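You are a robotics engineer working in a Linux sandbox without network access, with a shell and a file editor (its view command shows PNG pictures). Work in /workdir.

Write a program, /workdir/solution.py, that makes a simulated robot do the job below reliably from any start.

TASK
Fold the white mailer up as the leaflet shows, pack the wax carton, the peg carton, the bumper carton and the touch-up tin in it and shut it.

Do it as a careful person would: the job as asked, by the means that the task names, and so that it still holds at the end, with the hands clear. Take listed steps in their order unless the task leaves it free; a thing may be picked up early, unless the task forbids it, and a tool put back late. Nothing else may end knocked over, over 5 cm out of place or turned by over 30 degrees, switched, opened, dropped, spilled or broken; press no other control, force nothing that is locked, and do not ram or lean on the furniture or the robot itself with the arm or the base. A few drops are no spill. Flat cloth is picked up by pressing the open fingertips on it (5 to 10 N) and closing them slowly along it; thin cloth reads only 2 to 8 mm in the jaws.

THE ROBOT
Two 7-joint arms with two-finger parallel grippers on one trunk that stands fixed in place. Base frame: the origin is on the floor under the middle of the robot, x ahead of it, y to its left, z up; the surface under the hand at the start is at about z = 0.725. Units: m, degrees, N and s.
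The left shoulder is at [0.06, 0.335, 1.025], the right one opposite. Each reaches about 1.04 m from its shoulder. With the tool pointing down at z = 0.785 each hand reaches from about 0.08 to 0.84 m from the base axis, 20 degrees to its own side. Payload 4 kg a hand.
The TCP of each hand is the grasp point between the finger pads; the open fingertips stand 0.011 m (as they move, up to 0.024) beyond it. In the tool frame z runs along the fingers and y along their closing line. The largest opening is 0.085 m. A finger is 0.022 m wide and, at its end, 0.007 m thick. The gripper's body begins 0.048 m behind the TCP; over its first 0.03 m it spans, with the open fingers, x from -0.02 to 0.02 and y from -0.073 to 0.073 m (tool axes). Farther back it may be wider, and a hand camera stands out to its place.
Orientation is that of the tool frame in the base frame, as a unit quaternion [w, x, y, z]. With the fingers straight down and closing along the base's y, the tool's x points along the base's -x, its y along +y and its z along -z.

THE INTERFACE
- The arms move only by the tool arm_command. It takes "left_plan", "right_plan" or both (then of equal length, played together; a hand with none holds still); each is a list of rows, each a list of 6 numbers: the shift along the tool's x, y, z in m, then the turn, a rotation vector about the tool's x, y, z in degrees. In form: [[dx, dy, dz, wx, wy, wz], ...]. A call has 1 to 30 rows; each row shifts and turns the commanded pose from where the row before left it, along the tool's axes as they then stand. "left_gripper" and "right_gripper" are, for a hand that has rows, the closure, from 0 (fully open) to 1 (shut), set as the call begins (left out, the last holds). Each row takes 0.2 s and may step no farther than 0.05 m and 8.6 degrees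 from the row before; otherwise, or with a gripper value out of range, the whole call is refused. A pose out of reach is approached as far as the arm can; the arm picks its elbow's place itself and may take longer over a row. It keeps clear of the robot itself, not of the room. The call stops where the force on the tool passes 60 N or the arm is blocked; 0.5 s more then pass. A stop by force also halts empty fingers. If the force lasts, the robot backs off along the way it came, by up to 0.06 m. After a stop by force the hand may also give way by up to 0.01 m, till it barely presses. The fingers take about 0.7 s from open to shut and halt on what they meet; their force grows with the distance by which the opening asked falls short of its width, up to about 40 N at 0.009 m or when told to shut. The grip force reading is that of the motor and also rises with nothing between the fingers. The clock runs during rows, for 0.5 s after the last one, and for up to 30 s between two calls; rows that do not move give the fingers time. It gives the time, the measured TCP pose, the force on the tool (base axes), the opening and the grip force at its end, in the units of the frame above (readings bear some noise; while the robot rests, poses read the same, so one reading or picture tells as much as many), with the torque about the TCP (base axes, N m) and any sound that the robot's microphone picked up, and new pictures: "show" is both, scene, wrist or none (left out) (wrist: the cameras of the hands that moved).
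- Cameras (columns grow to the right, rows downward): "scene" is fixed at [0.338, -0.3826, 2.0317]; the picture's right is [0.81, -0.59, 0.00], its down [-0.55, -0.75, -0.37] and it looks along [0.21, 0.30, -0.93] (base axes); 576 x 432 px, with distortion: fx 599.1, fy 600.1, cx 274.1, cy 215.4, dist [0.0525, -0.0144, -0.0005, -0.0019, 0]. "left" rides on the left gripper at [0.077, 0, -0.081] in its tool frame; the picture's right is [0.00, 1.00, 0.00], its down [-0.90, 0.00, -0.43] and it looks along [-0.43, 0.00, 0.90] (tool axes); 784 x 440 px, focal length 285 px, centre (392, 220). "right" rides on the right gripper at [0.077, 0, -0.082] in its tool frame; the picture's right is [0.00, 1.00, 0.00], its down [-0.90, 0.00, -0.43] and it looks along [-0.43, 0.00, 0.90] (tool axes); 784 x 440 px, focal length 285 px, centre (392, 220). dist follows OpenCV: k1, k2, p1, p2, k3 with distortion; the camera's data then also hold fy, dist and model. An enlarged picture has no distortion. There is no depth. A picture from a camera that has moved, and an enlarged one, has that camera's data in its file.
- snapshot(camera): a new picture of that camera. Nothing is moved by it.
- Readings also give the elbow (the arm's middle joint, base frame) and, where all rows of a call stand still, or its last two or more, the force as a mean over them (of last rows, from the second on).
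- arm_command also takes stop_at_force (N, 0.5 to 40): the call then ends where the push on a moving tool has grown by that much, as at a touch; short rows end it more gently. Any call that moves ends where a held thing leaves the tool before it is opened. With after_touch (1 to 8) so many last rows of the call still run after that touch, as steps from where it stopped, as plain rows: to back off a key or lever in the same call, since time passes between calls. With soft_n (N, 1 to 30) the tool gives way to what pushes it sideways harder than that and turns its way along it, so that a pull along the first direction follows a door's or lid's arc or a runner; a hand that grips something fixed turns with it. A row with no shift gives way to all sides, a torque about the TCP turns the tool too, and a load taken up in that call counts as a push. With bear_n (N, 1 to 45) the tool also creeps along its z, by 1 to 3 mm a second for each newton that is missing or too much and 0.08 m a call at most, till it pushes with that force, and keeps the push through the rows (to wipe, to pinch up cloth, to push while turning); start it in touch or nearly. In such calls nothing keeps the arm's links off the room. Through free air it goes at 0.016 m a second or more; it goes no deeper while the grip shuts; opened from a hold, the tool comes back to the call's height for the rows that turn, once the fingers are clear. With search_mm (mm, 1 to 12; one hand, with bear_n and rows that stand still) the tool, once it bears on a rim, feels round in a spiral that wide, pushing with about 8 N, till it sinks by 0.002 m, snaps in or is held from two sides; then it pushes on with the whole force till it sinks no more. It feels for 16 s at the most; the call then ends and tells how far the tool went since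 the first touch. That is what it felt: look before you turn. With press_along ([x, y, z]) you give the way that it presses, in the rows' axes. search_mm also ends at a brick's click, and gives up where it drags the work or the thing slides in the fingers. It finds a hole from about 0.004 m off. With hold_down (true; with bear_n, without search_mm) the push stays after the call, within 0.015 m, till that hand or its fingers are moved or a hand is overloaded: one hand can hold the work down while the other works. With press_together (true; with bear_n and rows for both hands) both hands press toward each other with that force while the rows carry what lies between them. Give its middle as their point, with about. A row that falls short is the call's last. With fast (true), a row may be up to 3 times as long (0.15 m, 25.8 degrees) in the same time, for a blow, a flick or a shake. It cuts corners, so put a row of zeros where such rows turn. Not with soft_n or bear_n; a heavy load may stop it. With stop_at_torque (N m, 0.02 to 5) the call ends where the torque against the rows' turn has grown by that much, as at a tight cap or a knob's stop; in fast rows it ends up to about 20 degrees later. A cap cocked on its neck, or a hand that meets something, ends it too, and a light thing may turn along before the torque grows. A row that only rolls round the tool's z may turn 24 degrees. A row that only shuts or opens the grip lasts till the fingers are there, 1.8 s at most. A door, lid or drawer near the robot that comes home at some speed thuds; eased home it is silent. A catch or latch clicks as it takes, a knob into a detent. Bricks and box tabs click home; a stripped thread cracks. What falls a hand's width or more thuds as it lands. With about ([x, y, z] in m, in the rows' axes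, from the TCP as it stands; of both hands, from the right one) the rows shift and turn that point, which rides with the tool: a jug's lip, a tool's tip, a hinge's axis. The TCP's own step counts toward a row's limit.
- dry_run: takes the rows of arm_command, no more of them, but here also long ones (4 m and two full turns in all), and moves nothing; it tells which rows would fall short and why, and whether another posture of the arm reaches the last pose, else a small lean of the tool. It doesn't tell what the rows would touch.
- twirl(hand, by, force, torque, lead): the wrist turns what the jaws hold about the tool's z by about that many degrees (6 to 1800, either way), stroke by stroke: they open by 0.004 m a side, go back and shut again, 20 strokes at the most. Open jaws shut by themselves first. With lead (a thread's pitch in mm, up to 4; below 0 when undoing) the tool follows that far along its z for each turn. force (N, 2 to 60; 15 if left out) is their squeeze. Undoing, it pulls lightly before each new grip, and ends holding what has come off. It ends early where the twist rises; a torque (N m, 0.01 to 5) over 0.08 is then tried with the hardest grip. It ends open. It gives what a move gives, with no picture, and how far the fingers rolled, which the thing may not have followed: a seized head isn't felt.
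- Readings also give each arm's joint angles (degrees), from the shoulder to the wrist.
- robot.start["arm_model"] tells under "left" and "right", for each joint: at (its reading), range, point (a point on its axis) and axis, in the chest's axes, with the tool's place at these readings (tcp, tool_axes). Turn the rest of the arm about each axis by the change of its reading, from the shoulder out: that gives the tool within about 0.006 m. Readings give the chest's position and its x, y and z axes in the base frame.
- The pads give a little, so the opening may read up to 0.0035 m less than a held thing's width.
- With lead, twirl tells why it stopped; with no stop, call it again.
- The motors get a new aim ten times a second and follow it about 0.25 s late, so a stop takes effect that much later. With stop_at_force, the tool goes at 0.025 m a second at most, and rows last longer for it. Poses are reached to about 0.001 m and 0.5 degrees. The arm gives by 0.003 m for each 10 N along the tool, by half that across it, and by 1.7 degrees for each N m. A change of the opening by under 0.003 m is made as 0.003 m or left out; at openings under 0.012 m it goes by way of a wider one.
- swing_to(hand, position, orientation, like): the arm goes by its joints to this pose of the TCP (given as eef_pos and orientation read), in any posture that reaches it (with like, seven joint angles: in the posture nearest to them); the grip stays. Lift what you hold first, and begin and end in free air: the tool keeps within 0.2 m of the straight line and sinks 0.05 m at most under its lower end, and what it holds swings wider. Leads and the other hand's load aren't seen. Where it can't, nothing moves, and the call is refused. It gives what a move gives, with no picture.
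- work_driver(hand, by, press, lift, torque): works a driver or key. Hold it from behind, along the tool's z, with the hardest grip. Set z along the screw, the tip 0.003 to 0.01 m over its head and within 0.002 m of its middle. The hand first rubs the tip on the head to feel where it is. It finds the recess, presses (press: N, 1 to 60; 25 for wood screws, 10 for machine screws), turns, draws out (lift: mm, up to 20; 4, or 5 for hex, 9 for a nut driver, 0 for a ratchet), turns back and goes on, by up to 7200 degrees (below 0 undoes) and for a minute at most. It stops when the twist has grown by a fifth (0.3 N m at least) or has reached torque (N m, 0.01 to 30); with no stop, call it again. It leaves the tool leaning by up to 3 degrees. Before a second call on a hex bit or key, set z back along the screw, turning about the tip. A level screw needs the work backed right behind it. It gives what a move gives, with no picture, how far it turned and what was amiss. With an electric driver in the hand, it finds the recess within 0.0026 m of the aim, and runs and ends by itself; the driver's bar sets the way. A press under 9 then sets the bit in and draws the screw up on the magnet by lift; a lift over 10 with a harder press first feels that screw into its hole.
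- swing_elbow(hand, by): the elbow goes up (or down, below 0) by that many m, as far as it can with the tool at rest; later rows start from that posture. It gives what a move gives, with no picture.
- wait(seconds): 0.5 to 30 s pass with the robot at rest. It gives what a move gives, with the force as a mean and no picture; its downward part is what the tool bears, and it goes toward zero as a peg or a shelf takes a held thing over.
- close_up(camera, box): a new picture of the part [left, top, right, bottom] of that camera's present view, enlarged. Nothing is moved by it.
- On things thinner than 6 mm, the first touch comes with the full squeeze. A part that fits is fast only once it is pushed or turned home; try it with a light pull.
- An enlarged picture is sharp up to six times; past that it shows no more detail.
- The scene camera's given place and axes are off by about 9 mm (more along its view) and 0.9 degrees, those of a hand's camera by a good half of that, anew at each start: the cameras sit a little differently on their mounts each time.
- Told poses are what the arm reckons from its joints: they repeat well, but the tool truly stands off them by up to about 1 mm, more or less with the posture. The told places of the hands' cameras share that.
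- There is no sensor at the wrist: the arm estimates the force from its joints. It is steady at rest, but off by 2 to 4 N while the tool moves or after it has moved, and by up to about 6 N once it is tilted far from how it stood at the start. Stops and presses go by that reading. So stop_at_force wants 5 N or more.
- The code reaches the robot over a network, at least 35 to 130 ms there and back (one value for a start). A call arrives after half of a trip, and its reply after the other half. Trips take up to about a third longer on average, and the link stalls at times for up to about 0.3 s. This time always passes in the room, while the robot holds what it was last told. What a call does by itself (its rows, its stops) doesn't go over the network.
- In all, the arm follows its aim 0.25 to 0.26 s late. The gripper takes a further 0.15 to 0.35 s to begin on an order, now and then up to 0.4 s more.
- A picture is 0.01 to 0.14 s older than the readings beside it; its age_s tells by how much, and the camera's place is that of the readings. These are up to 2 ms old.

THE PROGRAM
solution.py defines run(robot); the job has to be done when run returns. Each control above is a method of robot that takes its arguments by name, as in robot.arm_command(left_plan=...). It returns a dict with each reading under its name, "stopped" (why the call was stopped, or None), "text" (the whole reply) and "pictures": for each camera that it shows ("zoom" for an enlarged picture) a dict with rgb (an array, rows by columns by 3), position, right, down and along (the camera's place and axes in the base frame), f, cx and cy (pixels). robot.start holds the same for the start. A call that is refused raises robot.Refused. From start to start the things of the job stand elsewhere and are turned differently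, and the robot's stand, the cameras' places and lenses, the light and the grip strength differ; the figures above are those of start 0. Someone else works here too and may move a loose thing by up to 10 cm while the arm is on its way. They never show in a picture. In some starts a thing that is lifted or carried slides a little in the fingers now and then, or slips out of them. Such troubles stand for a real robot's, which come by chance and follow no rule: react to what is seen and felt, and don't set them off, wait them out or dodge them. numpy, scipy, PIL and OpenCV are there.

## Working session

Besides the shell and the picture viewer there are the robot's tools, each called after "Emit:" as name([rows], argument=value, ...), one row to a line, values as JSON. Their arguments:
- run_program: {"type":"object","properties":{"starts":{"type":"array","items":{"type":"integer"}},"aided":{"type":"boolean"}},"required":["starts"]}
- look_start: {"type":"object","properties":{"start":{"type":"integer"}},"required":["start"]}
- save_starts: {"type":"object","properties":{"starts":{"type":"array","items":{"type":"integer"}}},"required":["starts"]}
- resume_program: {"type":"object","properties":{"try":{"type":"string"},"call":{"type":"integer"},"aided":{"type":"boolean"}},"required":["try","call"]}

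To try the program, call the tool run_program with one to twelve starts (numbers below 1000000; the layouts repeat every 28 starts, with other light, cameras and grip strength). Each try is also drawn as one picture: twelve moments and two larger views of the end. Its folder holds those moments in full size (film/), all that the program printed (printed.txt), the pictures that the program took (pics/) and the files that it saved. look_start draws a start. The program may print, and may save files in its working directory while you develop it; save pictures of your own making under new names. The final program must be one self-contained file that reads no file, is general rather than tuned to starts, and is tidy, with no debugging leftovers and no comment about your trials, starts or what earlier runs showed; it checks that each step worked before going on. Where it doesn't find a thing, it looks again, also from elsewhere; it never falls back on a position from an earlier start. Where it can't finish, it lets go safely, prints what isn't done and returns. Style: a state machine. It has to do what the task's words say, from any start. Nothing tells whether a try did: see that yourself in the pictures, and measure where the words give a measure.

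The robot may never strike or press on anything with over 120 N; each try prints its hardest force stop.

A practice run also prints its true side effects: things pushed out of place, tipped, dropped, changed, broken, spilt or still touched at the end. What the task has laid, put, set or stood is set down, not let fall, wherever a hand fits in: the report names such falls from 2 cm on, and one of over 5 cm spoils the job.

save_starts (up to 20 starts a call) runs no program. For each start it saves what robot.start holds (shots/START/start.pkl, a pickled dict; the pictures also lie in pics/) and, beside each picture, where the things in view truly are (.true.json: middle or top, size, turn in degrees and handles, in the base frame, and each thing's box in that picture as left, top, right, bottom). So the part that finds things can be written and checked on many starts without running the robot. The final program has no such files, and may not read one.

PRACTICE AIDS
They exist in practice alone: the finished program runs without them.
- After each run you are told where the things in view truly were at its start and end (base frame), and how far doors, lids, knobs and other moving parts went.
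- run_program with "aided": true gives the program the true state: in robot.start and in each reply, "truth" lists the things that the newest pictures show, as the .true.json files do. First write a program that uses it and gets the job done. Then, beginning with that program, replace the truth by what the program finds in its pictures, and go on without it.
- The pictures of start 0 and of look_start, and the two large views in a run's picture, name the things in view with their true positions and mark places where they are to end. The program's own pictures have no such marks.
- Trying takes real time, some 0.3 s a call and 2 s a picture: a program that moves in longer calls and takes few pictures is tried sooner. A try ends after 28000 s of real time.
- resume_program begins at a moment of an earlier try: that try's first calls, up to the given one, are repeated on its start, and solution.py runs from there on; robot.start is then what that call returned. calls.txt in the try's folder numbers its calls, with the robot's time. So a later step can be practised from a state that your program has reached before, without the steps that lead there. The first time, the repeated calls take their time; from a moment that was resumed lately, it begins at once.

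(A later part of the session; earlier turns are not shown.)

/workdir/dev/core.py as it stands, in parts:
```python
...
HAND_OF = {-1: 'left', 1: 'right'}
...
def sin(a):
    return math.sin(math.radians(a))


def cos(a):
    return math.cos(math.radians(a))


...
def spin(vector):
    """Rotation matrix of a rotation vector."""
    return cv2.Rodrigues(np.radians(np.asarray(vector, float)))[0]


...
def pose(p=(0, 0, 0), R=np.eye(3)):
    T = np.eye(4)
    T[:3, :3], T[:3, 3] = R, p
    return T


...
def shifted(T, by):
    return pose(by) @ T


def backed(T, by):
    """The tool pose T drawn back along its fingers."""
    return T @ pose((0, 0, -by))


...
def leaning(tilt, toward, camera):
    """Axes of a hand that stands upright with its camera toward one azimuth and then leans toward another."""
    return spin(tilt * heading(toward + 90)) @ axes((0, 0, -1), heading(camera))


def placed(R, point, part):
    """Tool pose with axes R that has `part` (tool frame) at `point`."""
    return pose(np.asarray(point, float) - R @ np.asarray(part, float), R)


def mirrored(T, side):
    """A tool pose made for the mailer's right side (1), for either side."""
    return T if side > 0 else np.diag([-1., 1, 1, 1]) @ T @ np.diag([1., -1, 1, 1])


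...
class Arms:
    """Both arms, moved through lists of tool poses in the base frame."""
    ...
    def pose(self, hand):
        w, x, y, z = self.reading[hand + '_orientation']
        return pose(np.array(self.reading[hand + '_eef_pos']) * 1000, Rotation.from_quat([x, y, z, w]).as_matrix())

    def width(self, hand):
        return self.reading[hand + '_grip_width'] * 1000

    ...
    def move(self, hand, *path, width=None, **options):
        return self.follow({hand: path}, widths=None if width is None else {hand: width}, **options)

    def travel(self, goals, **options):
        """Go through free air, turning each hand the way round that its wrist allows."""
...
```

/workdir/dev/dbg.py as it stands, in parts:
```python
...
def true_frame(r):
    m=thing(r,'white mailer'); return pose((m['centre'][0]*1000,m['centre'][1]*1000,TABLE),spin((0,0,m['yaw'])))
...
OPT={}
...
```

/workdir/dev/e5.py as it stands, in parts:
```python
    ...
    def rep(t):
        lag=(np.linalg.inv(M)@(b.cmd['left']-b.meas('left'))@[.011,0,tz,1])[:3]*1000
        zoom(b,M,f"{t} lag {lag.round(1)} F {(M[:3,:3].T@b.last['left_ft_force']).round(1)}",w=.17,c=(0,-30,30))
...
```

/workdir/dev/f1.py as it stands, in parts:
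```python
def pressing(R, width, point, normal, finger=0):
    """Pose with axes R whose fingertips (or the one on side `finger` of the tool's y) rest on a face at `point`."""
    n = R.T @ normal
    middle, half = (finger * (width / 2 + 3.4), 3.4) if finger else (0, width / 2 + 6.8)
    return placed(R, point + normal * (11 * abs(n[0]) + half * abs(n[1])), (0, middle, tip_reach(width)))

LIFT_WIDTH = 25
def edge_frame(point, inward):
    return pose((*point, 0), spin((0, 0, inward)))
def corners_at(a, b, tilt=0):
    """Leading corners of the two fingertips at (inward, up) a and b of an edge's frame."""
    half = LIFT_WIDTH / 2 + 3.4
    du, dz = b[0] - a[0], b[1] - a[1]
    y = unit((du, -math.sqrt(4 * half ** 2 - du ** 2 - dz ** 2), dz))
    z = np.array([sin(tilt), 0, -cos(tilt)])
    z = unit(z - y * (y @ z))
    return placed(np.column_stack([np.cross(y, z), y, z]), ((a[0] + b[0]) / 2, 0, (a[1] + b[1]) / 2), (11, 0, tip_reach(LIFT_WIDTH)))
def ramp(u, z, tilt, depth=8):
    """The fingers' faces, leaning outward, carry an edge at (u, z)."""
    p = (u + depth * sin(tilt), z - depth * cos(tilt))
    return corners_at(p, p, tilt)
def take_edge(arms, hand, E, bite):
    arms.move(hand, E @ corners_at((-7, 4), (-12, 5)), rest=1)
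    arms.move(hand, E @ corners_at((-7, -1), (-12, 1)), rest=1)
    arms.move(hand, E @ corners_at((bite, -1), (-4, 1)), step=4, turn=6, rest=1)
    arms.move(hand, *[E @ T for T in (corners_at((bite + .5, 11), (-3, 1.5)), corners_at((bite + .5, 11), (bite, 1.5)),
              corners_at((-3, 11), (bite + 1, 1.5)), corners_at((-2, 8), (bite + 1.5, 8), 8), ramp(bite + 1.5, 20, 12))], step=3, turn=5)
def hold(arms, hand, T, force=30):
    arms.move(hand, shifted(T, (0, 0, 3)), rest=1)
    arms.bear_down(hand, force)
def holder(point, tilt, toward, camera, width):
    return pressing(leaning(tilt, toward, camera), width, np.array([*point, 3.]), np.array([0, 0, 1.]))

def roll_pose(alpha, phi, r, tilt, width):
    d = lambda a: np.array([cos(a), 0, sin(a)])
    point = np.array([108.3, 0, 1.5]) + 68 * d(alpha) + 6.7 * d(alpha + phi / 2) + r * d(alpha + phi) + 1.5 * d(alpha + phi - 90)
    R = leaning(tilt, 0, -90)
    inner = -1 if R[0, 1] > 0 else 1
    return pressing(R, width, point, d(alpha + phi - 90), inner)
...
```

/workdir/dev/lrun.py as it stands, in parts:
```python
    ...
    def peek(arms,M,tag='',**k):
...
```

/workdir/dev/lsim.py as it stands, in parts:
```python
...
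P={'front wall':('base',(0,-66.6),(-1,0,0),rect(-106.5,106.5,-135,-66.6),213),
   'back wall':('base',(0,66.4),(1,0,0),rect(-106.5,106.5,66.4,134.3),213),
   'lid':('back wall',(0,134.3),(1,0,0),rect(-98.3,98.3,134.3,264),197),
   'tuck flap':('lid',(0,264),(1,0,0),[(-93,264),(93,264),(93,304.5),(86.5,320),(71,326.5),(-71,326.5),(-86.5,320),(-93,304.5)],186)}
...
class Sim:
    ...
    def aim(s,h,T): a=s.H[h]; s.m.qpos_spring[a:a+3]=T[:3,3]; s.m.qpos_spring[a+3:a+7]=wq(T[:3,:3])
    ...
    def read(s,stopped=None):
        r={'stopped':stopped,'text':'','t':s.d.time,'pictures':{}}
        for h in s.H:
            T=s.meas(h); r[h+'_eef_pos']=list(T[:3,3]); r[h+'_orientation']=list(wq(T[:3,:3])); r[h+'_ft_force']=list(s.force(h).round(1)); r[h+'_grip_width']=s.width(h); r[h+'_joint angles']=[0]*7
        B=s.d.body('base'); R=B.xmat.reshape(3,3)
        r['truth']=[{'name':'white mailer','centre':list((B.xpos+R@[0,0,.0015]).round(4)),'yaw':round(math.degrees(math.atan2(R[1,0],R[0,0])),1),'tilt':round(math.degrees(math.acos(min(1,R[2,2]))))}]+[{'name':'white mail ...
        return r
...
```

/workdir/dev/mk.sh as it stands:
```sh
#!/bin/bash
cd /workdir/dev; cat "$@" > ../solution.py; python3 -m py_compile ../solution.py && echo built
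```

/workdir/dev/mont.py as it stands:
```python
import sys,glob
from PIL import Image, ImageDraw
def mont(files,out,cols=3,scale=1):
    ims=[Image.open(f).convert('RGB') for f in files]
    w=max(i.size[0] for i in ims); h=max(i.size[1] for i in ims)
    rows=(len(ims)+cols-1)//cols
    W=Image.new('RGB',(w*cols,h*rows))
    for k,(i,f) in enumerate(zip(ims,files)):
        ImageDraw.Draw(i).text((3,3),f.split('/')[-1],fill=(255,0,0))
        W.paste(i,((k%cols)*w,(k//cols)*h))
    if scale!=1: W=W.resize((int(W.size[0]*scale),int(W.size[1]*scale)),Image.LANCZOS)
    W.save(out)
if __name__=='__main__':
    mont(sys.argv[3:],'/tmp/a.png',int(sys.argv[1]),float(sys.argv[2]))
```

```bash
cd /workdir/dev && cat >> f1.py <<'EOF'

ROLL = [(30, 38, 70, 55), (45, 38, 60, 55), (60, 40, 49, 55), (75, 42, 39, 55), (90, 45, 28, 55), (100, 46, 21, 55),
        (110, 45, 15, 49), (120, 44, 10, 44), (130, 43, 6, 39), (140, 42, 4, 34), (150, 40, 2, 28), (160, 39, 1, 22), (170, 38, 0, 16), (180, 36, 0, 9.7)]
def wall_point(t, r):
    """On the outer face of a panel hinged at the origin of (inward, up), raised by t."""
    return np.array([-r * cos(t) - 1.5 * sin(t), 0, 1.5 + r * sin(t) - 1.5 * cos(t)]), np.array([-sin(t), 0, -cos(t)])
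def ramp_arc(length, t, tilt, bite):
    p, _ = wall_point(t, length - bite)
    return ramp(p[0] + length, p[2] + 1, tilt)
def face_arc(length, t, r, tilt, width=LIFT_WIDTH):
    p, n = wall_point(t, r)
    return pressing(leaning(tilt, 180, 0), width, p + (length, 0, 0), n)
def raise_front(arms, M, top, rep):
    E = M @ edge_frame((-45, -135), 90); L = 68.4
    take_edge(arms, 'left', E, 8)
    arms.move('left', *[E @ ramp_arc(L, t, f, d) for t, f, d in ((20, 20, 6), (25, 28, 5), (30, 35, 4), (40, 35, 4), (55, 35, 3))], step=4, turn=4); rep('55')
    arc = lambda t: E @ face_arc(L, t, 52, np.interp(t, [60, 120], [35, 0]))
    arms.move('left', *map(arc, range(60, top + 1, 5)), rest=2); rep(f'peak {top}')
    arms.move('left', *map(arc, range(top, 59, -10)), E @ face_arc(L, 45, 60, 30)); rep('rest')
def raise_side(arms, M, side, rep):
    hand = HAND_OF[side]; L = 142.3
    E = M @ edge_frame((side * 250.6, 0), 90 + 90 * side)
    arms.travel({hand: E @ corners_at((-10, 120), (-10, 120))}, widths={hand: LIFT_WIDTH})
    take_edge(arms, hand, E, 5); rep('edge')
    arms.move(hand, *[E @ ramp_arc(L, t, f, d) for t, f, d in ((10, 20, 6), (14, 28, 6), (20, 35, 6), (30, 40, 7), (45, 50, 8))], step=6, turn=4); rep('45')
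    arms.move(hand, *[E @ face_arc(L, t, r, 55) for t, r in ((52, 120), (60, 95), (66, 70), (75, 58), (85, 58), (93, 58))], step=8, rest=1); rep('93')
    arms.move(hand, *[E @ face_arc(L, t, r, 55) for t, r in ((75, 58), (60, 70), (45, 100), (35, 135))], step=15); rep('rest')
def roll_side(arms, M, side, rep):
    hand = HAND_OF[side]; P = lambda *a: M @ mirrored(roll_pose(*a), side)
    first = P(38, 0, 52, 70, 55)
    arms.travel({hand: backed(first, 50)}, widths={hand: 55})
    arms.move(hand, first, P(55, 0, 48, 70, 55), P(70, 8, 44, 70, 55), P(82, 18, 40, 70, 55), P(90, *ROLL[0]), step=10); rep('phi30')
    arms.move(hand, *[P(90, *k) for k in ROLL[1:6]], step=6, turn=5); rep('phi100')
    for k in ROLL[6:]:
        arms.move(hand, P(90, *k), width=k[3], rest=1)
        if k[0] in (130, 150, 170, 180): rep(f'phi{k[0]} w{arms.width(hand):.1f}')
    arms.move(hand, arms.aim[hand], width=0, rest=3); rep(f'shut w{arms.width(hand):.1f} ' + str(arms.reading.get('sound', '')))
    arms.move(hand, arms.aim[hand], width=30, rest=3); rep('open')
    arms.move(hand, shifted(arms.aim[hand], (0, 0, 100))); rep('out')
EOF
cat > x1.py <<'EOF'
def run(robot):
    arms = Arms(robot); M = true_frame(robot.start); rep = lambda t: peek(arms, M, t)
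    H = M @ holder((-40, 0), 15, 180, -90, 35)
    arms.travel({'left': shifted(H, (0, 0, 150)), 'right': M @ pose((300, 0, 200), leaning(0, 0, 180))}, widths={'left': 35})
    hold(arms, 'left', H)
    raise_side(arms, M, 1, rep)
    roll_side(arms, M, 1, rep)
EOF
python3 lrun.py "draw=dict(az=-90,el=12,c=(110,0,80),span=420,size=(330,270))" core.py dbg.py f1.py x1.py
```

```text
edge | 530 1 0 -90.0  ROW=5 RWT=5 RIW=5 | r:pad>RIW=8
45 | 530 1 0 -90.0  ROW=36 RWT=11 RIW=9 | r:pad>RIW=1
93 | 530 1 0 -90.0  ROW=34 RWT=78 RIW=63 | r:pad>RIW=1
rest | 530 1 0 -90.0  ROW=13 RWT=39 RIW=30 | r:pad>RIW=1
phi30 | 530 1 0 -90.0  ROW=26 RWT=79 RIW=68 | r:pad>RIW=1 r:back>RIW=3
phi100 | 530 1 0 -90.0  ROW=17 RWT=77 RIW=69 | r:back>RIW=1 r:pad>RIW=1
phi130 w39.0 | 530 1 0 -89.9  ROW=18 RWT=78 RIW=72 | r:pad>RIW=1
phi150 w28.0 | 530 1 0 -89.9  ROW=15 RWT=79 RIW=76 | r:pad>RIW=1
phi170 w16.0 | 530 1 0 -89.9  ROW=13 RWT=80 RIW=79 | r:pad>RIW=1
phi180 w9.7 | 530 1 0 -89.9  ROW=12 RWT=80 RIW=79 | r:pad>RIW=1
shut w0.0  | 530 1 0 -89.9  ROW=18 RWT=80 RIW=78 | r:pad>RIW=1
open | 530 1 0 -89.9  RWT=78 RIW=78 | r:pad>RIW=1
out | 530 1 0 -89.9  ROW=13 RWT=40 RIW=39 | r:pad>RIW=1
sim 43 real 9
```

View /tmp/a.png

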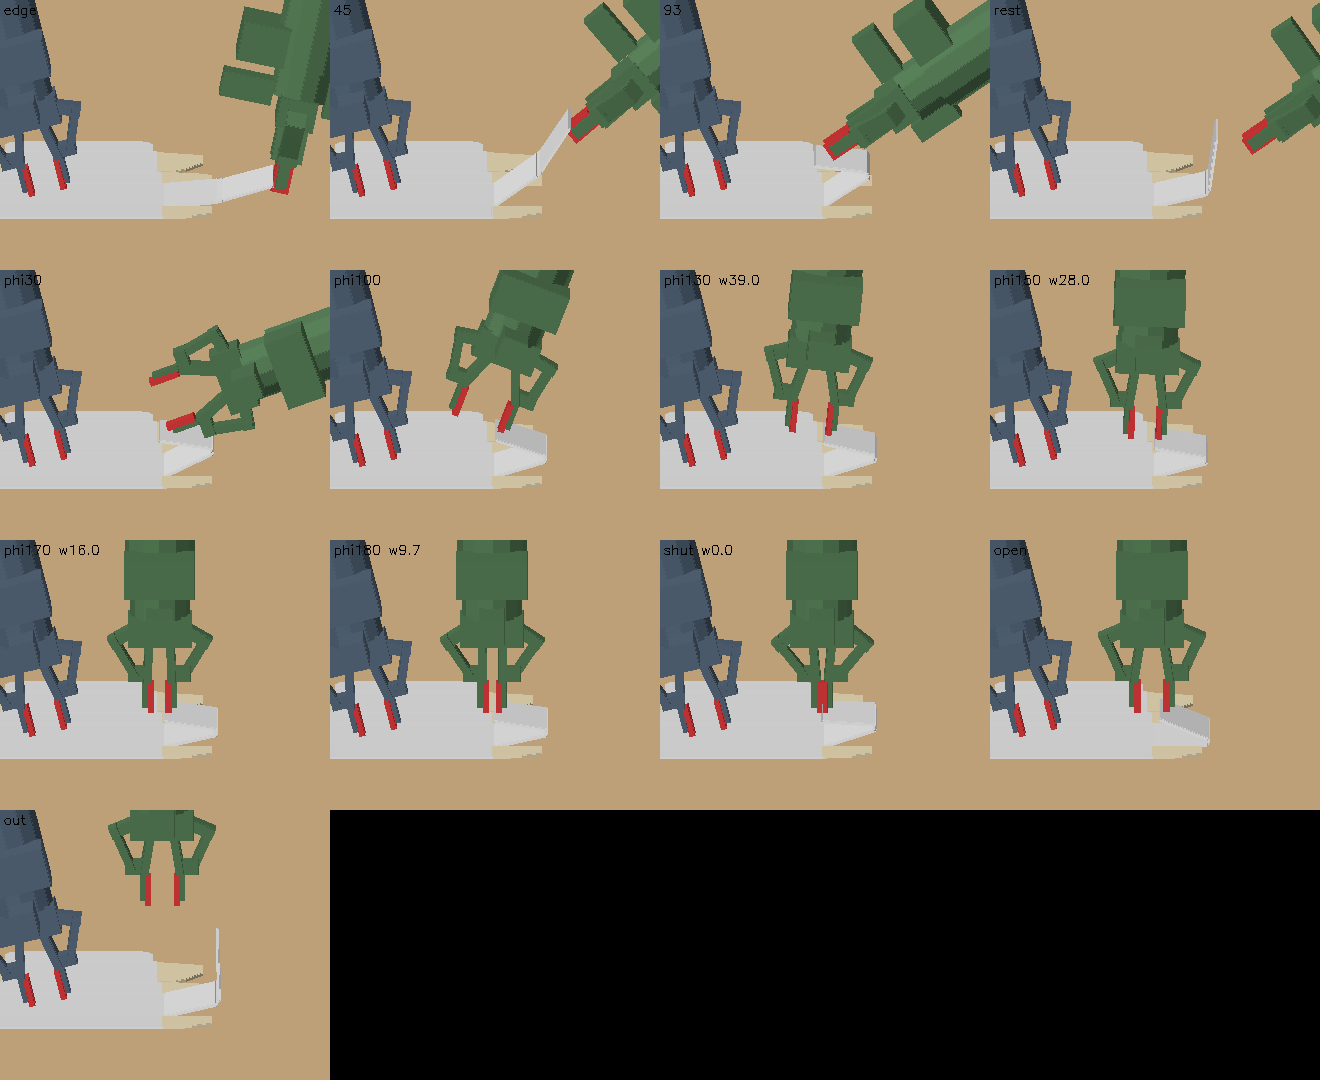

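```bash
cd /workdir/dev && python3 - <<'EOF'
s=open('f1.py').read()
a=s.index('def raise_side'); b=s.index('    arms.move(hand, *[P(90, *k) for k in ROLL[1:6]]')
s=s[:a]+'''def inner_point(alpha, phi, r):
    d = lambda a: np.array([cos(a), 0, sin(a)])
    n = d(alpha + phi - 90)
    return np.array([108.3, 0, 1.5]) + 68 * d(alpha) + 6.7 * d(alpha + phi / 2) + r * d(alpha + phi) + 1.5 * n, n
def raise_side(arms, M, side, rep):
    hand = HAND_OF[side]; L = 142.3
    E = M @ edge_frame((side * 250.6, 0), 90 + 90 * side)
    arms.travel({hand: E @ corners_at((-10, 120), (-10, 120))}, widths={hand: LIFT_WIDTH})
    take_edge(arms, hand, E, 5); rep('edge')
    def on_ramp(alpha, phi, tilt, depth):
        p, _ = inner_point(alpha, phi, 67.6)
        return E @ ramp(250.6 - p[0] + 2, p[2], tilt, depth)
    def on_face(alpha, phi, tilt, r=56):
        p, n = inner_point(alpha, phi, r)
        return E @ pressing(leaning(tilt, 180, 0), LIFT_WIDTH, p * (-1, 1, 1) + (250.6, 0, 0), n * (-1, 1, 1))
    arms.move(hand, *[on_ramp(*k) for k in ((8, 8, 24, 9), (13, 12, 36, 11), (20, 16, 42, 16), (28, 22, 42, 20))], step=6, turn=4); rep('ramp')
    arms.move(hand, *[on_face(*k) for k in ((38, 35, 45), (45, 50, 45), (48, 65, 45), (48, 80, 40), (46, 95, 35), (42, 110, 30), (38, 125, 25))], step=8, rest=1); rep('hook')
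    arms.move(hand, *[on_face(*k) for k in ((35, 105, 30), (28, 85, 40), (18, 60, 45), (8, 40, 45))], step=15); rep('rest')
    E = M @ edge_frame((side * 179, 0), 90 + 90 * side); L = 70.7
    arms.move(hand, E @ corners_at((-45, 40), (-45, 40), 25), E @ corners_at((-15, 6.5), (-15, 6.5), 12), E @ corners_at((5, 6.5), (5, 6.5), 12), step=15); rep('corner')
    arms.move(hand, *[E @ ramp_arc(L, t, f, d) for t, f, d in ((20, 20, 3), (25, 28, 3), (30, 35, 3), (40, 35, 3), (55, 35, 3))], step=4, turn=4); rep('55')
    arms.move(hand, *[E @ face_arc(L, t, 56, 35) for t in range(60, 101, 5)], rest=1); rep('95')
    arms.move(hand, *[E @ face_arc(L, t, 56, 45) for t in (80, 65, 50, 38)], step=15); rep('rest')
def roll_side(arms, M, side, rep):
    hand = HAND_OF[side]; P = lambda *a: M @ mirrored(roll_pose(*a), side)
    def around(alpha, k):
        turn = pose((108.3, 0, 1.5), spin((0, 90 - alpha, 0))) @ pose((-108.3, 0, -1.5))
        return M @ mirrored(turn @ roll_pose(90, *k), side)
    first = around(50, ROLL[4])
    arms.travel({hand: backed(first, 70)}, widths={hand: 55})
    arms.move(hand, first, step=10); rep('first')
    arms.move(hand, *[around(a, ROLL[4]) for a in (60, 70, 80, 90)], step=10); rep('phi90')
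'''+s[b:].replace('ROLL[1:6]','ROLL[5:6]')
open('f1.py','w').write(s)
EOF
python3 lrun.py "draw=dict(az=-90,el=12,c=(110,0,80),span=420,size=(330,230))" core.py dbg.py f1.py x1.py
```

```text
edge | 530 1 0 -90.0  ROW=5 RWT=5 RIW=5 | r:pad>RIW=8
ramp | 530 1 0 -90.0  ROW=29 RWT=12 RIW=9 | r:pad>RIW=1
hook | 530 1 0 -90.0  ROW=44 RWT=66 RIW=56 | r:pad>RIW=1
rest | 530 1 0 -90.0  ROW=24 RWT=32 RIW=26 | r:pad>RIW=1
corner | 530 1 0 -90.0  ROW=26 RWT=33 RIW=27 | r:spring>RIW=1
55 | 530 1 0 -90.0  ROW=54 RWT=32 RIW=26 | r:spring>RIW=0 r:pad>RWT=0 r:pad>ROW=1
95 | 530 1 0 -90.0  ROW=98 RWT=32 RIW=26 | r:pad>ROW=1
rest | 530 1 0 -90.0  ROW=49 RWT=32 RIW=26 | r:pad>ROW=1
first | 530 1 0 -89.9  ROW=56 RWT=44 RIW=37 | r:pad>RIW=1
phi90 | 530 1 0 -89.9  ROW=88 RWT=50 RIW=42 | r:pad>RIW=1 r:pad>ROW=1
phi100 | 530 1 0 -89.9  ROW=86 RWT=56 RIW=47 | r:pad>ROW=1 r:pad>RIW=1
phi130 w39.2 | 530 1 0 -89.9  ROW=89 RWT=70 RIW=60 | r:pad>ROW=2 r:pad>RIW=2
phi150 w28.6 | 530 1 0 -89.9  ROW=88 RWT=77 RIW=73 | r:pad>ROW=4 r:pad>RIW=2
phi170 w16.6 | 530 1 0 -89.9  ROW=89 RWT=87 RIW=82 | r:pad>ROW=4 r:pad>RIW=2
phi180 w9.8 | 530 1 0 -89.9  ROW=89 RWT=90 RIW=90 | r:pad>ROW=4 r:pad>RIW=3 CLICK right
shut w8.4  | 530 1 0 -89.9  ROW=90 RWT=90 RIW=90 | r:pad>ROW=42 r:pad>RIW=43
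open | 530 1 0 -89.9  ROW=90 RWT=90 RIW=90 | r:pad>ROW=13 r:pad>RIW=7
out | 530 1 0 -89.9  ROW=90 RWT=90 RIW=90 |
sim 51 real 10
```

View /tmp/a.png

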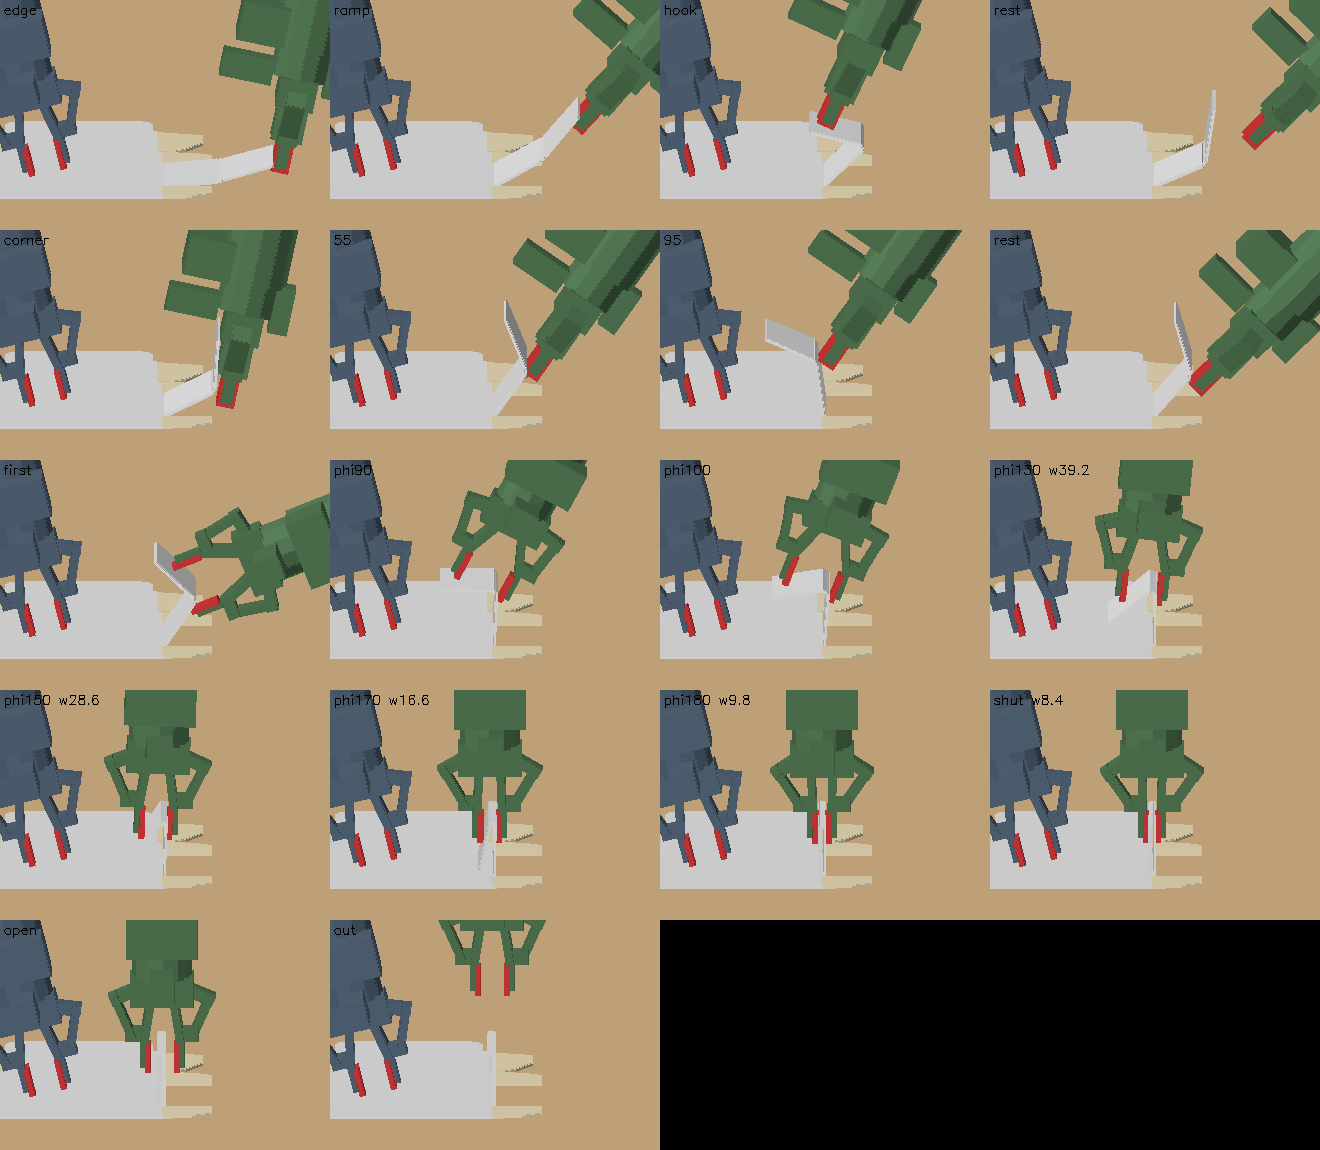

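```bash
cd /workdir/dev && cat > x2.py <<'EOF'
def run(robot):
    arms = Arms(robot); M = true_frame(robot.start)
    if M[1, 3] < 0 or OPT.get('side'):
        rep = lambda t: peek(arms, M, t, c=(110, 0, 40), w=130)
        H = M @ holder((-40, 0), 15, 180, -90, 35)
        arms.travel({'left': shifted(H, (0, 0, 150)), 'right': M @ pose((300, 0, 200), leaning(0, 0, 180))}, widths={'left': 35})
        hold(arms, 'left', H)
        raise_side(arms, M, 1, rep)
        roll_side(arms, M, 1, rep)
        arms.move('left', shifted(H, (0, 0, 150))); rep('free')
        arms.move('right', M @ pose((30, -130, 130), leaning(50, -100, 80))); peek(arms, M, 'look', cam='right')
        return
    rep = lambda t: peek(arms, M, t, c=(0, -40, 40), w=150)
    H = M @ holder((30, 85), 35, 0, 180, 85)
    arms.travel({'right': shifted(H, (0, 0, 150)), 'left': M @ edge_frame((-45, -135), 90) @ corners_at((-10, 120), (-10, 120))}, widths={'left': LIFT_WIDTH})
    hold(arms, 'right', H)
    raise_front(arms, M, 165, rep)
    R = leaning(0, 0, 90); up = lambda x, y, z: M @ placed(R, (x, y, z), (0, 0, 23.5))
    arms.move('left', up(-45, -130, 100), up(-150, -40, 100), up(-150, -40, 20), width=0); rep('behind ear')
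    arms.move('left', up(-150, -80, 20), up(-140, -125, 20), step=8, rest=1); rep('ear back')
    arms.move('left', up(-150, -80, 20), up(-150, -40, 20), step=15); rep('ear rest')
    arms.move('left', up(-150, -40, 100), up(-30, -40, 100), up(-30, -40, 55)); rep('inside')
    for low in (50, 25, 8):
        path = [up(-30, -66.6 - 55 * cos(t) + 12.5 * sin(t), 3 + 55 * sin(t)) for t in list(range(90, low, -10)) + [low]]
        arms.move('left', *path, rest=1); rep(f'back to {low}')
        arms.move('left', *path[::-1], up(-30, -40, 55)); rep('rest')
EOF
python3 lrun.py "centre=(.54,.03)" core.py dbg.py f1.py x2.py && ./mk.sh core.py dbg.py f1.py x2.py
```

```text
55 | 542 31 0 -90.7  FW=53 | r:pad>BW=7 r:pad>lid=4 l:pad>FW=12
peak 165 | 542 31 0 -90.8  FW=159 LFE=-62 RFE=-62 | l:pad>FW=9 r:pad>BW=8 ROW>RFE=5 LFE>base=83 RFE>base=83 LOW>LFE=5
rest | 542 31 0 -90.8  FW=84 | LFE>base=68 RFE>base=68 l:pad>FW=8 r:pad>BW=7 LOW>LFE=1 ROW>RFE=1
behind ear | 542 31 0 -90.8  FW=84 | r:pad>BW=7
ear back | 531 23 0 -84.8  FW=25 | r:pad>BW=16 l:spring>LFE=1 l:pad>LFE=13 r:pad>lid=4
ear rest | 531 23 0 -84.8  FW=84 LFE=4 | l:pad>LFE=6 r:pad>BW=8 r:pad>lid=6 l:knuckle>LFE=1 l:spring>LFE=2
inside | 531 23 0 -84.8  FW=84 LFE=4 | r:pad>BW=8 r:pad>lid=7
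back to 50 | 531 23 0 -84.8  FW=60 LFE=4 | r:pad>BW=8 r:pad>lid=7 l:pad>FW=2
rest | 532 23 0 -84.8  FW=84 LFE=4 | l:pad>FW=2 r:pad>BW=8 r:pad>lid=7
back to 25 | 532 23 0 -84.8  FW=30 LFE=4 | r:pad>BW=7 r:pad>lid=6 l:pad>FW=5
rest | 532 23 0 -84.8  FW=84 LFE=4 | l:pad>FW=5 r:pad>BW=7 r:pad>lid=6
back to 8 | 532 23 0 -84.8  FW=11 LFE=4 | r:pad>BW=8 r:pad>lid=6 l:pad>FW=5
rest | 532 23 0 -84.8  FW=84 LFE=4 | l:pad>FW=5 r:pad>BW=7 r:pad>lid=6
sim 49 real 6
built
```

Emit:
run_program(starts=[23,25], aided=true)

```text
start 23: the program crashed; ended at 71 s after 50 calls; force stops 0; side effects: none; picture: runs/016_start23/film.png
truly, at the start (base frame, m): white mailer middle [0.572, -0.053, 0.726], turned -88.0 degrees; wax carton middle [0.752, 0.289, 0.733], turned -166.0 degrees; white mailer inside top [0.576, -0.053, 0.728], turned -88.0 degrees; peg carton middle [0.716, 0.172, 0.735], turned 169.0 degrees; bumper carton middle [0.694, -0.319, 0.734], turned 143.0 degrees; touch-up tin middle [0.863, -0.296, 0.737], turned 59.0 degrees; white mailer left inner wall middle [0.563, 0.164, 0.726], turned to 0.0 degrees (shut 90.0, open 0.0); white mailer left wall top middle [0.565, 0.127, 0.726], turned to 0.0 degrees (shut 90.0, open 0.0); white mailer left outer wall middle [0.566, 0.089, 0.726], turned to 0.0 degrees (shut 90.0, open 0.0); white mailer left front ear middle [0.467, 0.078, 0.726], turned to -0.0 degrees (shut 90.0, open 0.0); white mailer left back ear middle [0.665, 0.086, 0.726], turned to 0.0 degrees (shut 90.0, open 0.0); white mailer front wall middle [0.471, -0.057, 0.726], turned to 0.0 degrees (shut 90.0, open 0.0); white mailer right front ear middle [0.478, -0.192, 0.726], turned to -0.0 degrees (shut 90.0, open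 0.0); white mailer right inner wall middle [0.58, -0.269, 0.726], turned to 0.0 degrees (shut 90.0, open 0.0); white mailer right wall top middle [0.579, -0.233, 0.726], turned to 0.0 degrees (shut 90.0, open 0.0); white mailer right outer wall middle [0.577, -0.195, 0.726], turned to 0.0 degrees (shut 90.0, open 0.0)
truly, at the end (base frame, m): white mailer middle [0.575, -0.06, 0.727], turned -88.0 degrees; wax carton middle [0.752, 0.289, 0.733], turned -166.0 degrees; white mailer inside top [0.579, -0.06, 0.728], turned -88.0 degrees; peg carton middle [0.716, 0.172, 0.735], turned 169.0 degrees; bumper carton middle [0.694, -0.319, 0.734], turned 143.0 degrees; touch-up tin middle [0.863, -0.296, 0.737], turned 59.0 degrees; white mailer left outer wall middle [0.569, 0.082, 0.727], turned to 0.0 degrees (shut 90.0, open 0.0); white mailer front wall middle [0.475, -0.064, 0.727], turned to 0.0 degrees (shut 90.0, open 0.0); white mailer back wall middle [0.675, -0.056, 0.727], turned to -0.0 degrees (shut 90.0, open 0.0); white mailer left front ear middle [0.47, 0.071, 0.727], turned to 0.0 degrees (shut 90.0, open 0.0); white mailer left wall top middle [0.568, 0.119, 0.727], turned to -0.0 degrees (shut 90.0, open 0.0); white mailer left back ear middle [0.669, 0.079, 0.727], turned to 0.0 degrees (shut 90.0, open 0.0); white mailer right outer wall middle [0.58, -0.203, 0.727], turned to 0.0 degrees (shut 90.0, open 0.0); white mailer left inner wall middle [0.566, 0.156, 0.727], turned to -0.0 degrees (shut 90.0, open 0.0); white mailer right wall top middle [0.582, -0.24, 0.727], turned to -0.0 degrees (shut 90.0, open 0.0); white mailer right front ear middle [0.481, -0.199, 0.727], turned to 0.0 degrees (shut 90.0, open 0.0)
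truly, parts that move: white mailer left inner wall turns from 90 (shut) to 0 (open) degrees: 0 at the start, 0 to 0 on the way, -0 at the end; white mailer left wall top turns from 90 (shut) to 0 (open) degrees: 0 at the start, 0 to 0 on the way, -0 at the end; white mailer left outer wall turns from 90 (shut) to 0 (open) degrees: 0 at the start, 0 to 0 on the way, 0 at the end; white mailer left front ear turns from 90 (shut) to 0 (open) degrees: -0 at the start, -0 to -0 on the way, 0 at the end; white mailer left back ear turns from 90 (shut) to 0 (open) degrees: 0 at the start, 0 to 0 on the way, 0 at the end; white mailer front wall turns from 90 (shut) to 0 (open) degrees: 0 at the start, 0 to 0 on the way, 0 at the end; white mailer right front ear turns from 90 (shut) to 0 (open) degrees: -0 at the start, -0 to -0 on the way, 0 at the end; white mailer right inner wall turns from 90 (shut) to 0 (open) degrees: 0 at the start, 0 to 0 on the way, 0 at the end
Traceback (most recent call last):
  File "solution.py", line 325, in run
    arms.move('left', shifted(H, (0, 0, 150))); rep('free')
    ~~~~~~~~~^^^^^^^^^^^^^^^^^^^^^^^^^^^^^^^^^
  File "solution.py", line 151, in move
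    return self.follow({hand: path}, widths=None if width is None else {hand: width}, **options)
           ~~~~~~~~~~~^^^^^^^^^^^^^^^^^^^^^^^^^^^^^^^^^^^^^^^^^^^^^^^^^^^^^^^^^^^^^^^^^^^^^^^^^^
  File "solution.py", line 145, in follow
    raise Trouble('the arm was stopped: ' + self.reading['stopped'])
<run_path>.Trouble: the arm was stopped: stopped in row 2 (left hand): the held thing left the tool; the commanded pose is now the measured one

start 25: the program ran to its end; ended at 54 s after 34 calls; force stops 0; side effects: kit box is still touched; kit box back is still touched; picture: runs/016_start25/film.png
truly, at the start (base frame, m): white mailer middle [0.541, 0.033, 0.726], turned -87.0 degrees; wax carton middle [0.787, 0.294, 0.733], turned -69.0 degrees; white mailer inside top [0.545, 0.033, 0.728], turned -87.0 degrees; peg carton middle [0.641, 0.329, 0.735], turned -164.0 degrees; bumper carton middle [0.708, -0.175, 0.734], turned 178.0 degrees; touch-up tin middle [0.605, -0.314, 0.737], turned 140.0 degrees; white mailer right inner wall middle [0.554, -0.183, 0.726], turned to 0.0 degrees (shut 90.0, open 0.0); white mailer right wall top middle [0.551, -0.147, 0.726], turned to 0.0 degrees (shut 90.0, open 0.0); white mailer right outer wall middle [0.549, -0.109, 0.726], turned to 0.0 degrees (shut 90.0, open 0.0); white mailer right front ear middle [0.45, -0.108, 0.726], turned to -0.0 degrees (shut 90.0, open 0.0); white mailer left inner wall middle [0.528, 0.249, 0.726], turned to 0.0 degrees (shut 90.0, open 0.0); white mailer left wall top middle [0.53, 0.213, 0.726], turned to 0.0 degrees (shut 90.0, open 0.0); white mailer left outer wall middle [0.532, 0.175, 0.726], turned to 0.0 degrees (shut 90.0, open 0.0); white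 mailer left front ear middle [0.433, 0.162, 0.726], turned to -0.0 degrees (shut 90.0, open 0.0); white mailer right back ear middle [0.648, -0.096, 0.726], turned to 0.0 degrees (shut 90.0, open 0.0); white mailer left back ear middle [0.632, 0.174, 0.726], turned to 0.0 degrees (shut 90.0, open 0.0)
truly, at the end (base frame, m): white mailer middle [0.544, 0.035, 0.726], turned -87.0 degrees; wax carton middle [0.787, 0.294, 0.733], turned -69.0 degrees; white mailer inside top [0.548, 0.035, 0.728], turned -87.0 degrees; peg carton middle [0.641, 0.329, 0.735], turned -164.0 degrees; bumper carton middle [0.708, -0.175, 0.734], turned 178.0 degrees; touch-up tin middle [0.605, -0.314, 0.737], turned 140.0 degrees; white mailer back wall middle [0.645, 0.039, 0.726], turned to -0.0 degrees (shut 90.0, open 0.0); white mailer front wall middle [0.444, 0.03, 0.727], turned to -0.0 degrees (shut 90.0, open 0.0); white mailer right back ear middle [0.65, -0.095, 0.727], turned to 0.0 degrees (shut 90.0, open 0.0); white mailer lid middle [0.744, 0.044, 0.726], turned to 0.0 degrees (shut 90.0, open 0.0); white mailer right outer wall middle [0.551, -0.108, 0.726], turned to 0.0 degrees (shut 90.0, open 0.0); white mailer left front ear middle [0.439, 0.164, 0.727], turned to 0.0 degrees (shut 90.0, open 0.0); white mailer left outer wall middle [0.537, 0.177, 0.727], turned to 0.0 degrees (shut 90.0, open 0.0); white mailer right lid wing middle [0.751, -0.078, 0.727], turned to 0.0 degrees (shut 90.0, open 0.0); white mailer right wall top middle [0.553, -0.145, 0.727], turned to -0.0 degrees (shut 90.0, open 0.0); white mailer left back ear middle [0.637, 0.174, 0.727], turned to 0.0 degrees (shut 90.0, open 0.0)
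truly, parts that move: white mailer right inner wall turns from 90 (shut) to 0 (open) degrees: 0 at the start, 0 to 0 on the way, 0 at the end; white mailer right wall top turns from 90 (shut) to 0 (open) degrees: 0 at the start, 0 to 0 on the way, -0 at the end; white mailer right outer wall turns from 90 (shut) to 0 (open) degrees: 0 at the start, 0 to 0 on the way, 0 at the end; white mailer right front ear turns from 90 (shut) to 0 (open) degrees: -0 at the start, -0 to -0 on the way, 0 at the end; white mailer left inner wall turns from 90 (shut) to 0 (open) degrees: 0 at the start, 0 to 0 on the way, -0 at the end; white mailer left wall top turns from 90 (shut) to 0 (open) degrees: 0 at the start, 0 to 0 on the way, -0 at the end; white mailer left outer wall turns from 90 (shut) to 0 (open) degrees: 0 at the start, 0 to 0 on the way, 0 at the end; white mailer left front ear turns from 90 (shut) to 0 (open) degrees: -0 at the start, -0 to -0 on the way, 0 at the end
```

```bash
cd /workdir/runs; for d in $(ls | tail -2); do echo $d; cat $d/log.txt | cut -c1-200; done
```

```text
016_start23
edge | ([575.0, -61.0, 726.0], -88.0, 0)  | lag l[-10.1, 0.2, 2.4] F [ 6 -1 27] [ 1  0 -2]
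ramp | ([575.0, -61.0, 726.0], -88.0, 0)  | lag l[-10.0, 0.1, 2.4] F [ 6 -1 27] [ 2 -1  0]
hook | ([575.0, -61.0, 726.0], -88.0, 0)  | lag l[-10.0, 0.1, 2.4] F [ 6 -1 27] [ 1 -1  2]
rest | ([575.0, -61.0, 726.0], -88.0, 0)  | lag l[-10.0, 0.1, 2.4] F [ 6 -1 28] [ 0 -2  0]
corner | ([575.0, -61.0, 726.0], -88.0, 0)  | lag l[-9.9, 0.1, 2.4] r[-0.8, -0.3, -1.1] F [ 6 -1 27] [ 4 -1  3]
55 | ([575.0, -61.0, 726.0], -88.0, 0)  | lag l[-9.9, 0.1, 2.4] F [ 6 -1 27] [ 2 -2  1]
95 | ([575.0, -61.0, 726.0], -88.0, 0)  | lag l[-9.9, 0.1, 2.4] F [ 6 -1 27] [2 0 0]
rest | ([575.0, -61.0, 726.0], -88.0, 0)  | lag l[-9.9, 0.0, 2.5] F [ 6 -2 27] [1 0 0]
first | ([575.0, -61.0, 726.0], -88.0, 0)  | lag l[-9.8, 0.0, 2.5] F [ 6 -2 26] [ 1 -1  2]
phi90 | ([575.0, -61.0, 726.0], -88.0, 0)  | lag l[-9.8, 0.0, 2.5] F [ 6 -2 26] [-1  0  0]
phi100 | ([575.0, -61.0, 726.0], -88.0, 0)  | lag l[-9.8, 0.0, 2.4] r[-0.0, 0.5, -1.2] F [ 6 -2 26] [ 1 -1  2]
phi130 w39.1 | ([575.0, -61.0, 726.0], -88.0, 0)  | lag l[-9.9, -0.1, 2.5] F [ 5 -2 27] [ 1 -2  2]
phi150 w28.3 | ([575.0, -61.0, 726.0], -88.0, 0)  | lag l[-9.9, -0.1, 2.6] F [ 5 -2 27] [ 1 -1  2]
phi170 w16.3 | ([575.0, -61.0, 726.0], -88.0, 0)  | lag l[-9.8, -0.1, 2.6] F [ 5 -2 27] [-1  0  0]
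phi180 w10.3 | ([575.0, -61.0, 726.0], -88.0, 0)  | lag l[-9.8, -0.1, 2.6] F [ 5 -2 27] [-1 -1  0]
shut w0.0  | ([575.0, -61.0, 726.0], -88.0, 0)  | lag l[-9.8, -0.1, 2.6] F [ 5 -2 27] [-2  0  0]
open | ([575.0, -61.0, 726.0], -88.0, 0)  | lag l[-9.8, -0.1, 2.6] F [ 5 -2 27] [-1  0  0]
out | ([575.0, -61.0, 726.0], -88.0, 0)  | lag l[-9.8, -0.1, 2.5] F [ 4 -2 27] [ 0 -2  1]
016_start25
55 | ([544.0, 34.0, 726.0], -87.0, 0)  | lag r[0.6, -3.1, 0.1] F [1 0 0] [ 4 -8 30]
peak 165 | ([544.0, 34.0, 726.0], -87.0, 0)  | lag l[0.2, 1.1, 1.3] r[0.6, -3.1, 0.2] F [-1  1  1] [ 4 -8 30]
rest | ([544.0, 34.0, 726.0], -87.0, 0)  | lag l[-0.5, 1.2, 0.6] r[0.6, -3.2, 0.1] F [1 1 1] [ 4 -7 29]
behind ear | ([544.0, 34.0, 726.0], -87.0, 0)  | lag l[0.9, 1.3, 0.7] r[0.6, -3.0, 0.1] F [-1 -1  0] [ 3 -7 30]
ear back | ([544.0, 34.0, 726.0], -87.0, 0)  | lag r[0.6, -2.9, 0.2] F [0 0 1] [ 3 -8 30]
ear rest | ([544.0, 35.0, 726.0], -87.0, 0)  | lag r[0.6, -2.9, 0.2] F [-1  1  0] [ 3 -8 30]
inside | ([544.0, 35.0, 726.0], -87.0, 0)  | lag r[0.7, -2.8, 0.2] F [0 0 1] [ 3 -8 30]
back to 50 | ([544.0, 35.0, 726.0], -87.0, 0)  | lag l[0.5, 0.5, 1.1] r[0.6, -2.9, 0.2] F [0 0 1] [ 3 -8 30]
rest | ([544.0, 35.0, 726.0], -87.0, 0)  | lag r[0.8, -2.8, 0.2] F [1 0 0] [ 3 -8 30]
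back to 25 | ([544.0, 35.0, 726.0], -87.0, 0)  | lag l[0.9, 1.2, 0.9] r[0.7, -2.9, 0.2] F [-1  0  2] [ 3 -8 30]
rest | ([544.0, 35.0, 726.0], -87.0, 0)  | lag r[0.8, -2.8, 0.2] F [1 0 1] [ 3 -8 30]
back to 8 | ([544.0, 35.0, 726.0], -87.0, 0)  | lag l[0.1, 0.7, 1.1] r[0.7, -2.9, 0.2] F [-1  0  0] [ 3 -8 30]
rest | ([544.0, 35.0, 726.0], -87.0, 0)  | lag l[0.4, 1.0, 1.2] r[0.7, -2.9, 0.2] F [-2  0  2] [ 3 -8 30]
```

```bash
cd /workdir/runs; head -12 016_start23/calls.txt | cut -c1-260; head -8 016_start25/calls.txt | cut -c1-260; ls 016_start23/pics | head -8;  python3 ../dev/mont.py 3 0.75 016_start23/film/*0[1-3]*.png 016_start25/film/*0[1-3]*.png; ls 016_start23/film
```

```text
1 2.9 s arm_command
2 4.6 s arm_command
3 6.8 s arm_command
4 8.6 s arm_command
5 10.5 s arm_command
6 12.1 s arm_command
7 14.3 s arm_command
8 19.1 s arm_command
9 19.2 s snapshot
10 19.4 s close_up
11 23.0 s arm_command
12 23.1 s close_up
1 5.0 s arm_command
2 6.6 s arm_command
3 7.9 s arm_command
4 9.3 s arm_command
5 11.0 s arm_command
6 12.6 s arm_command
7 17.9 s arm_command
8 21.3 s arm_command
000_left.json
000_left.png
000_right.json
000_right.png
000_scene.json
000_scene.png
012_scene.json
012_scene.png
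00_0s.png
01_7s.png
02_12s.png
03_19s.png
04_29s.png
05_34s.png
06_41s.png
07_47s.png
08_52s.png
09_64s.png
10_69s.png
11_71s.png
```

```bash
cd /workdir/runs; ls 016_start25/film 016_start23/pics | head -40 | tr '\n' ' '; python3 ../dev/mont.py 3 0.75 016_start23/film/0[1-2]*.png $(ls 016_start23/pics/*zoom*.png | head -1) 016_start25/film/0[2-4]*.png
```

```text
016_start23/pics: 000_left.json 000_left.png 000_right.json 000_right.png 000_scene.json 000_scene.png 012_scene.json 012_scene.png 013_zoom.json 013_zoom.png 015_zoom.json 015_zoom.png 018_zoom.json 018_zoom.png 020_zoom.json 020_zoom.png 023_zoom.json 023_zoom.png 025_zoom.json 025_zoom.png 028_zoom.json 028_zoom.png 030_zoom.json 030_zoom.png 034_zoom.json 034_zoom.png 036_zoom.json 036_zoom.png 039_zoom.json 039_zoom.png 043_zoom.json 043_zoom.png 047_zoom.json 047_zoom.png 050_zoom.json 050_zoom.png 053_zoom.json 053_zoom.png 055_zoom.json 
```

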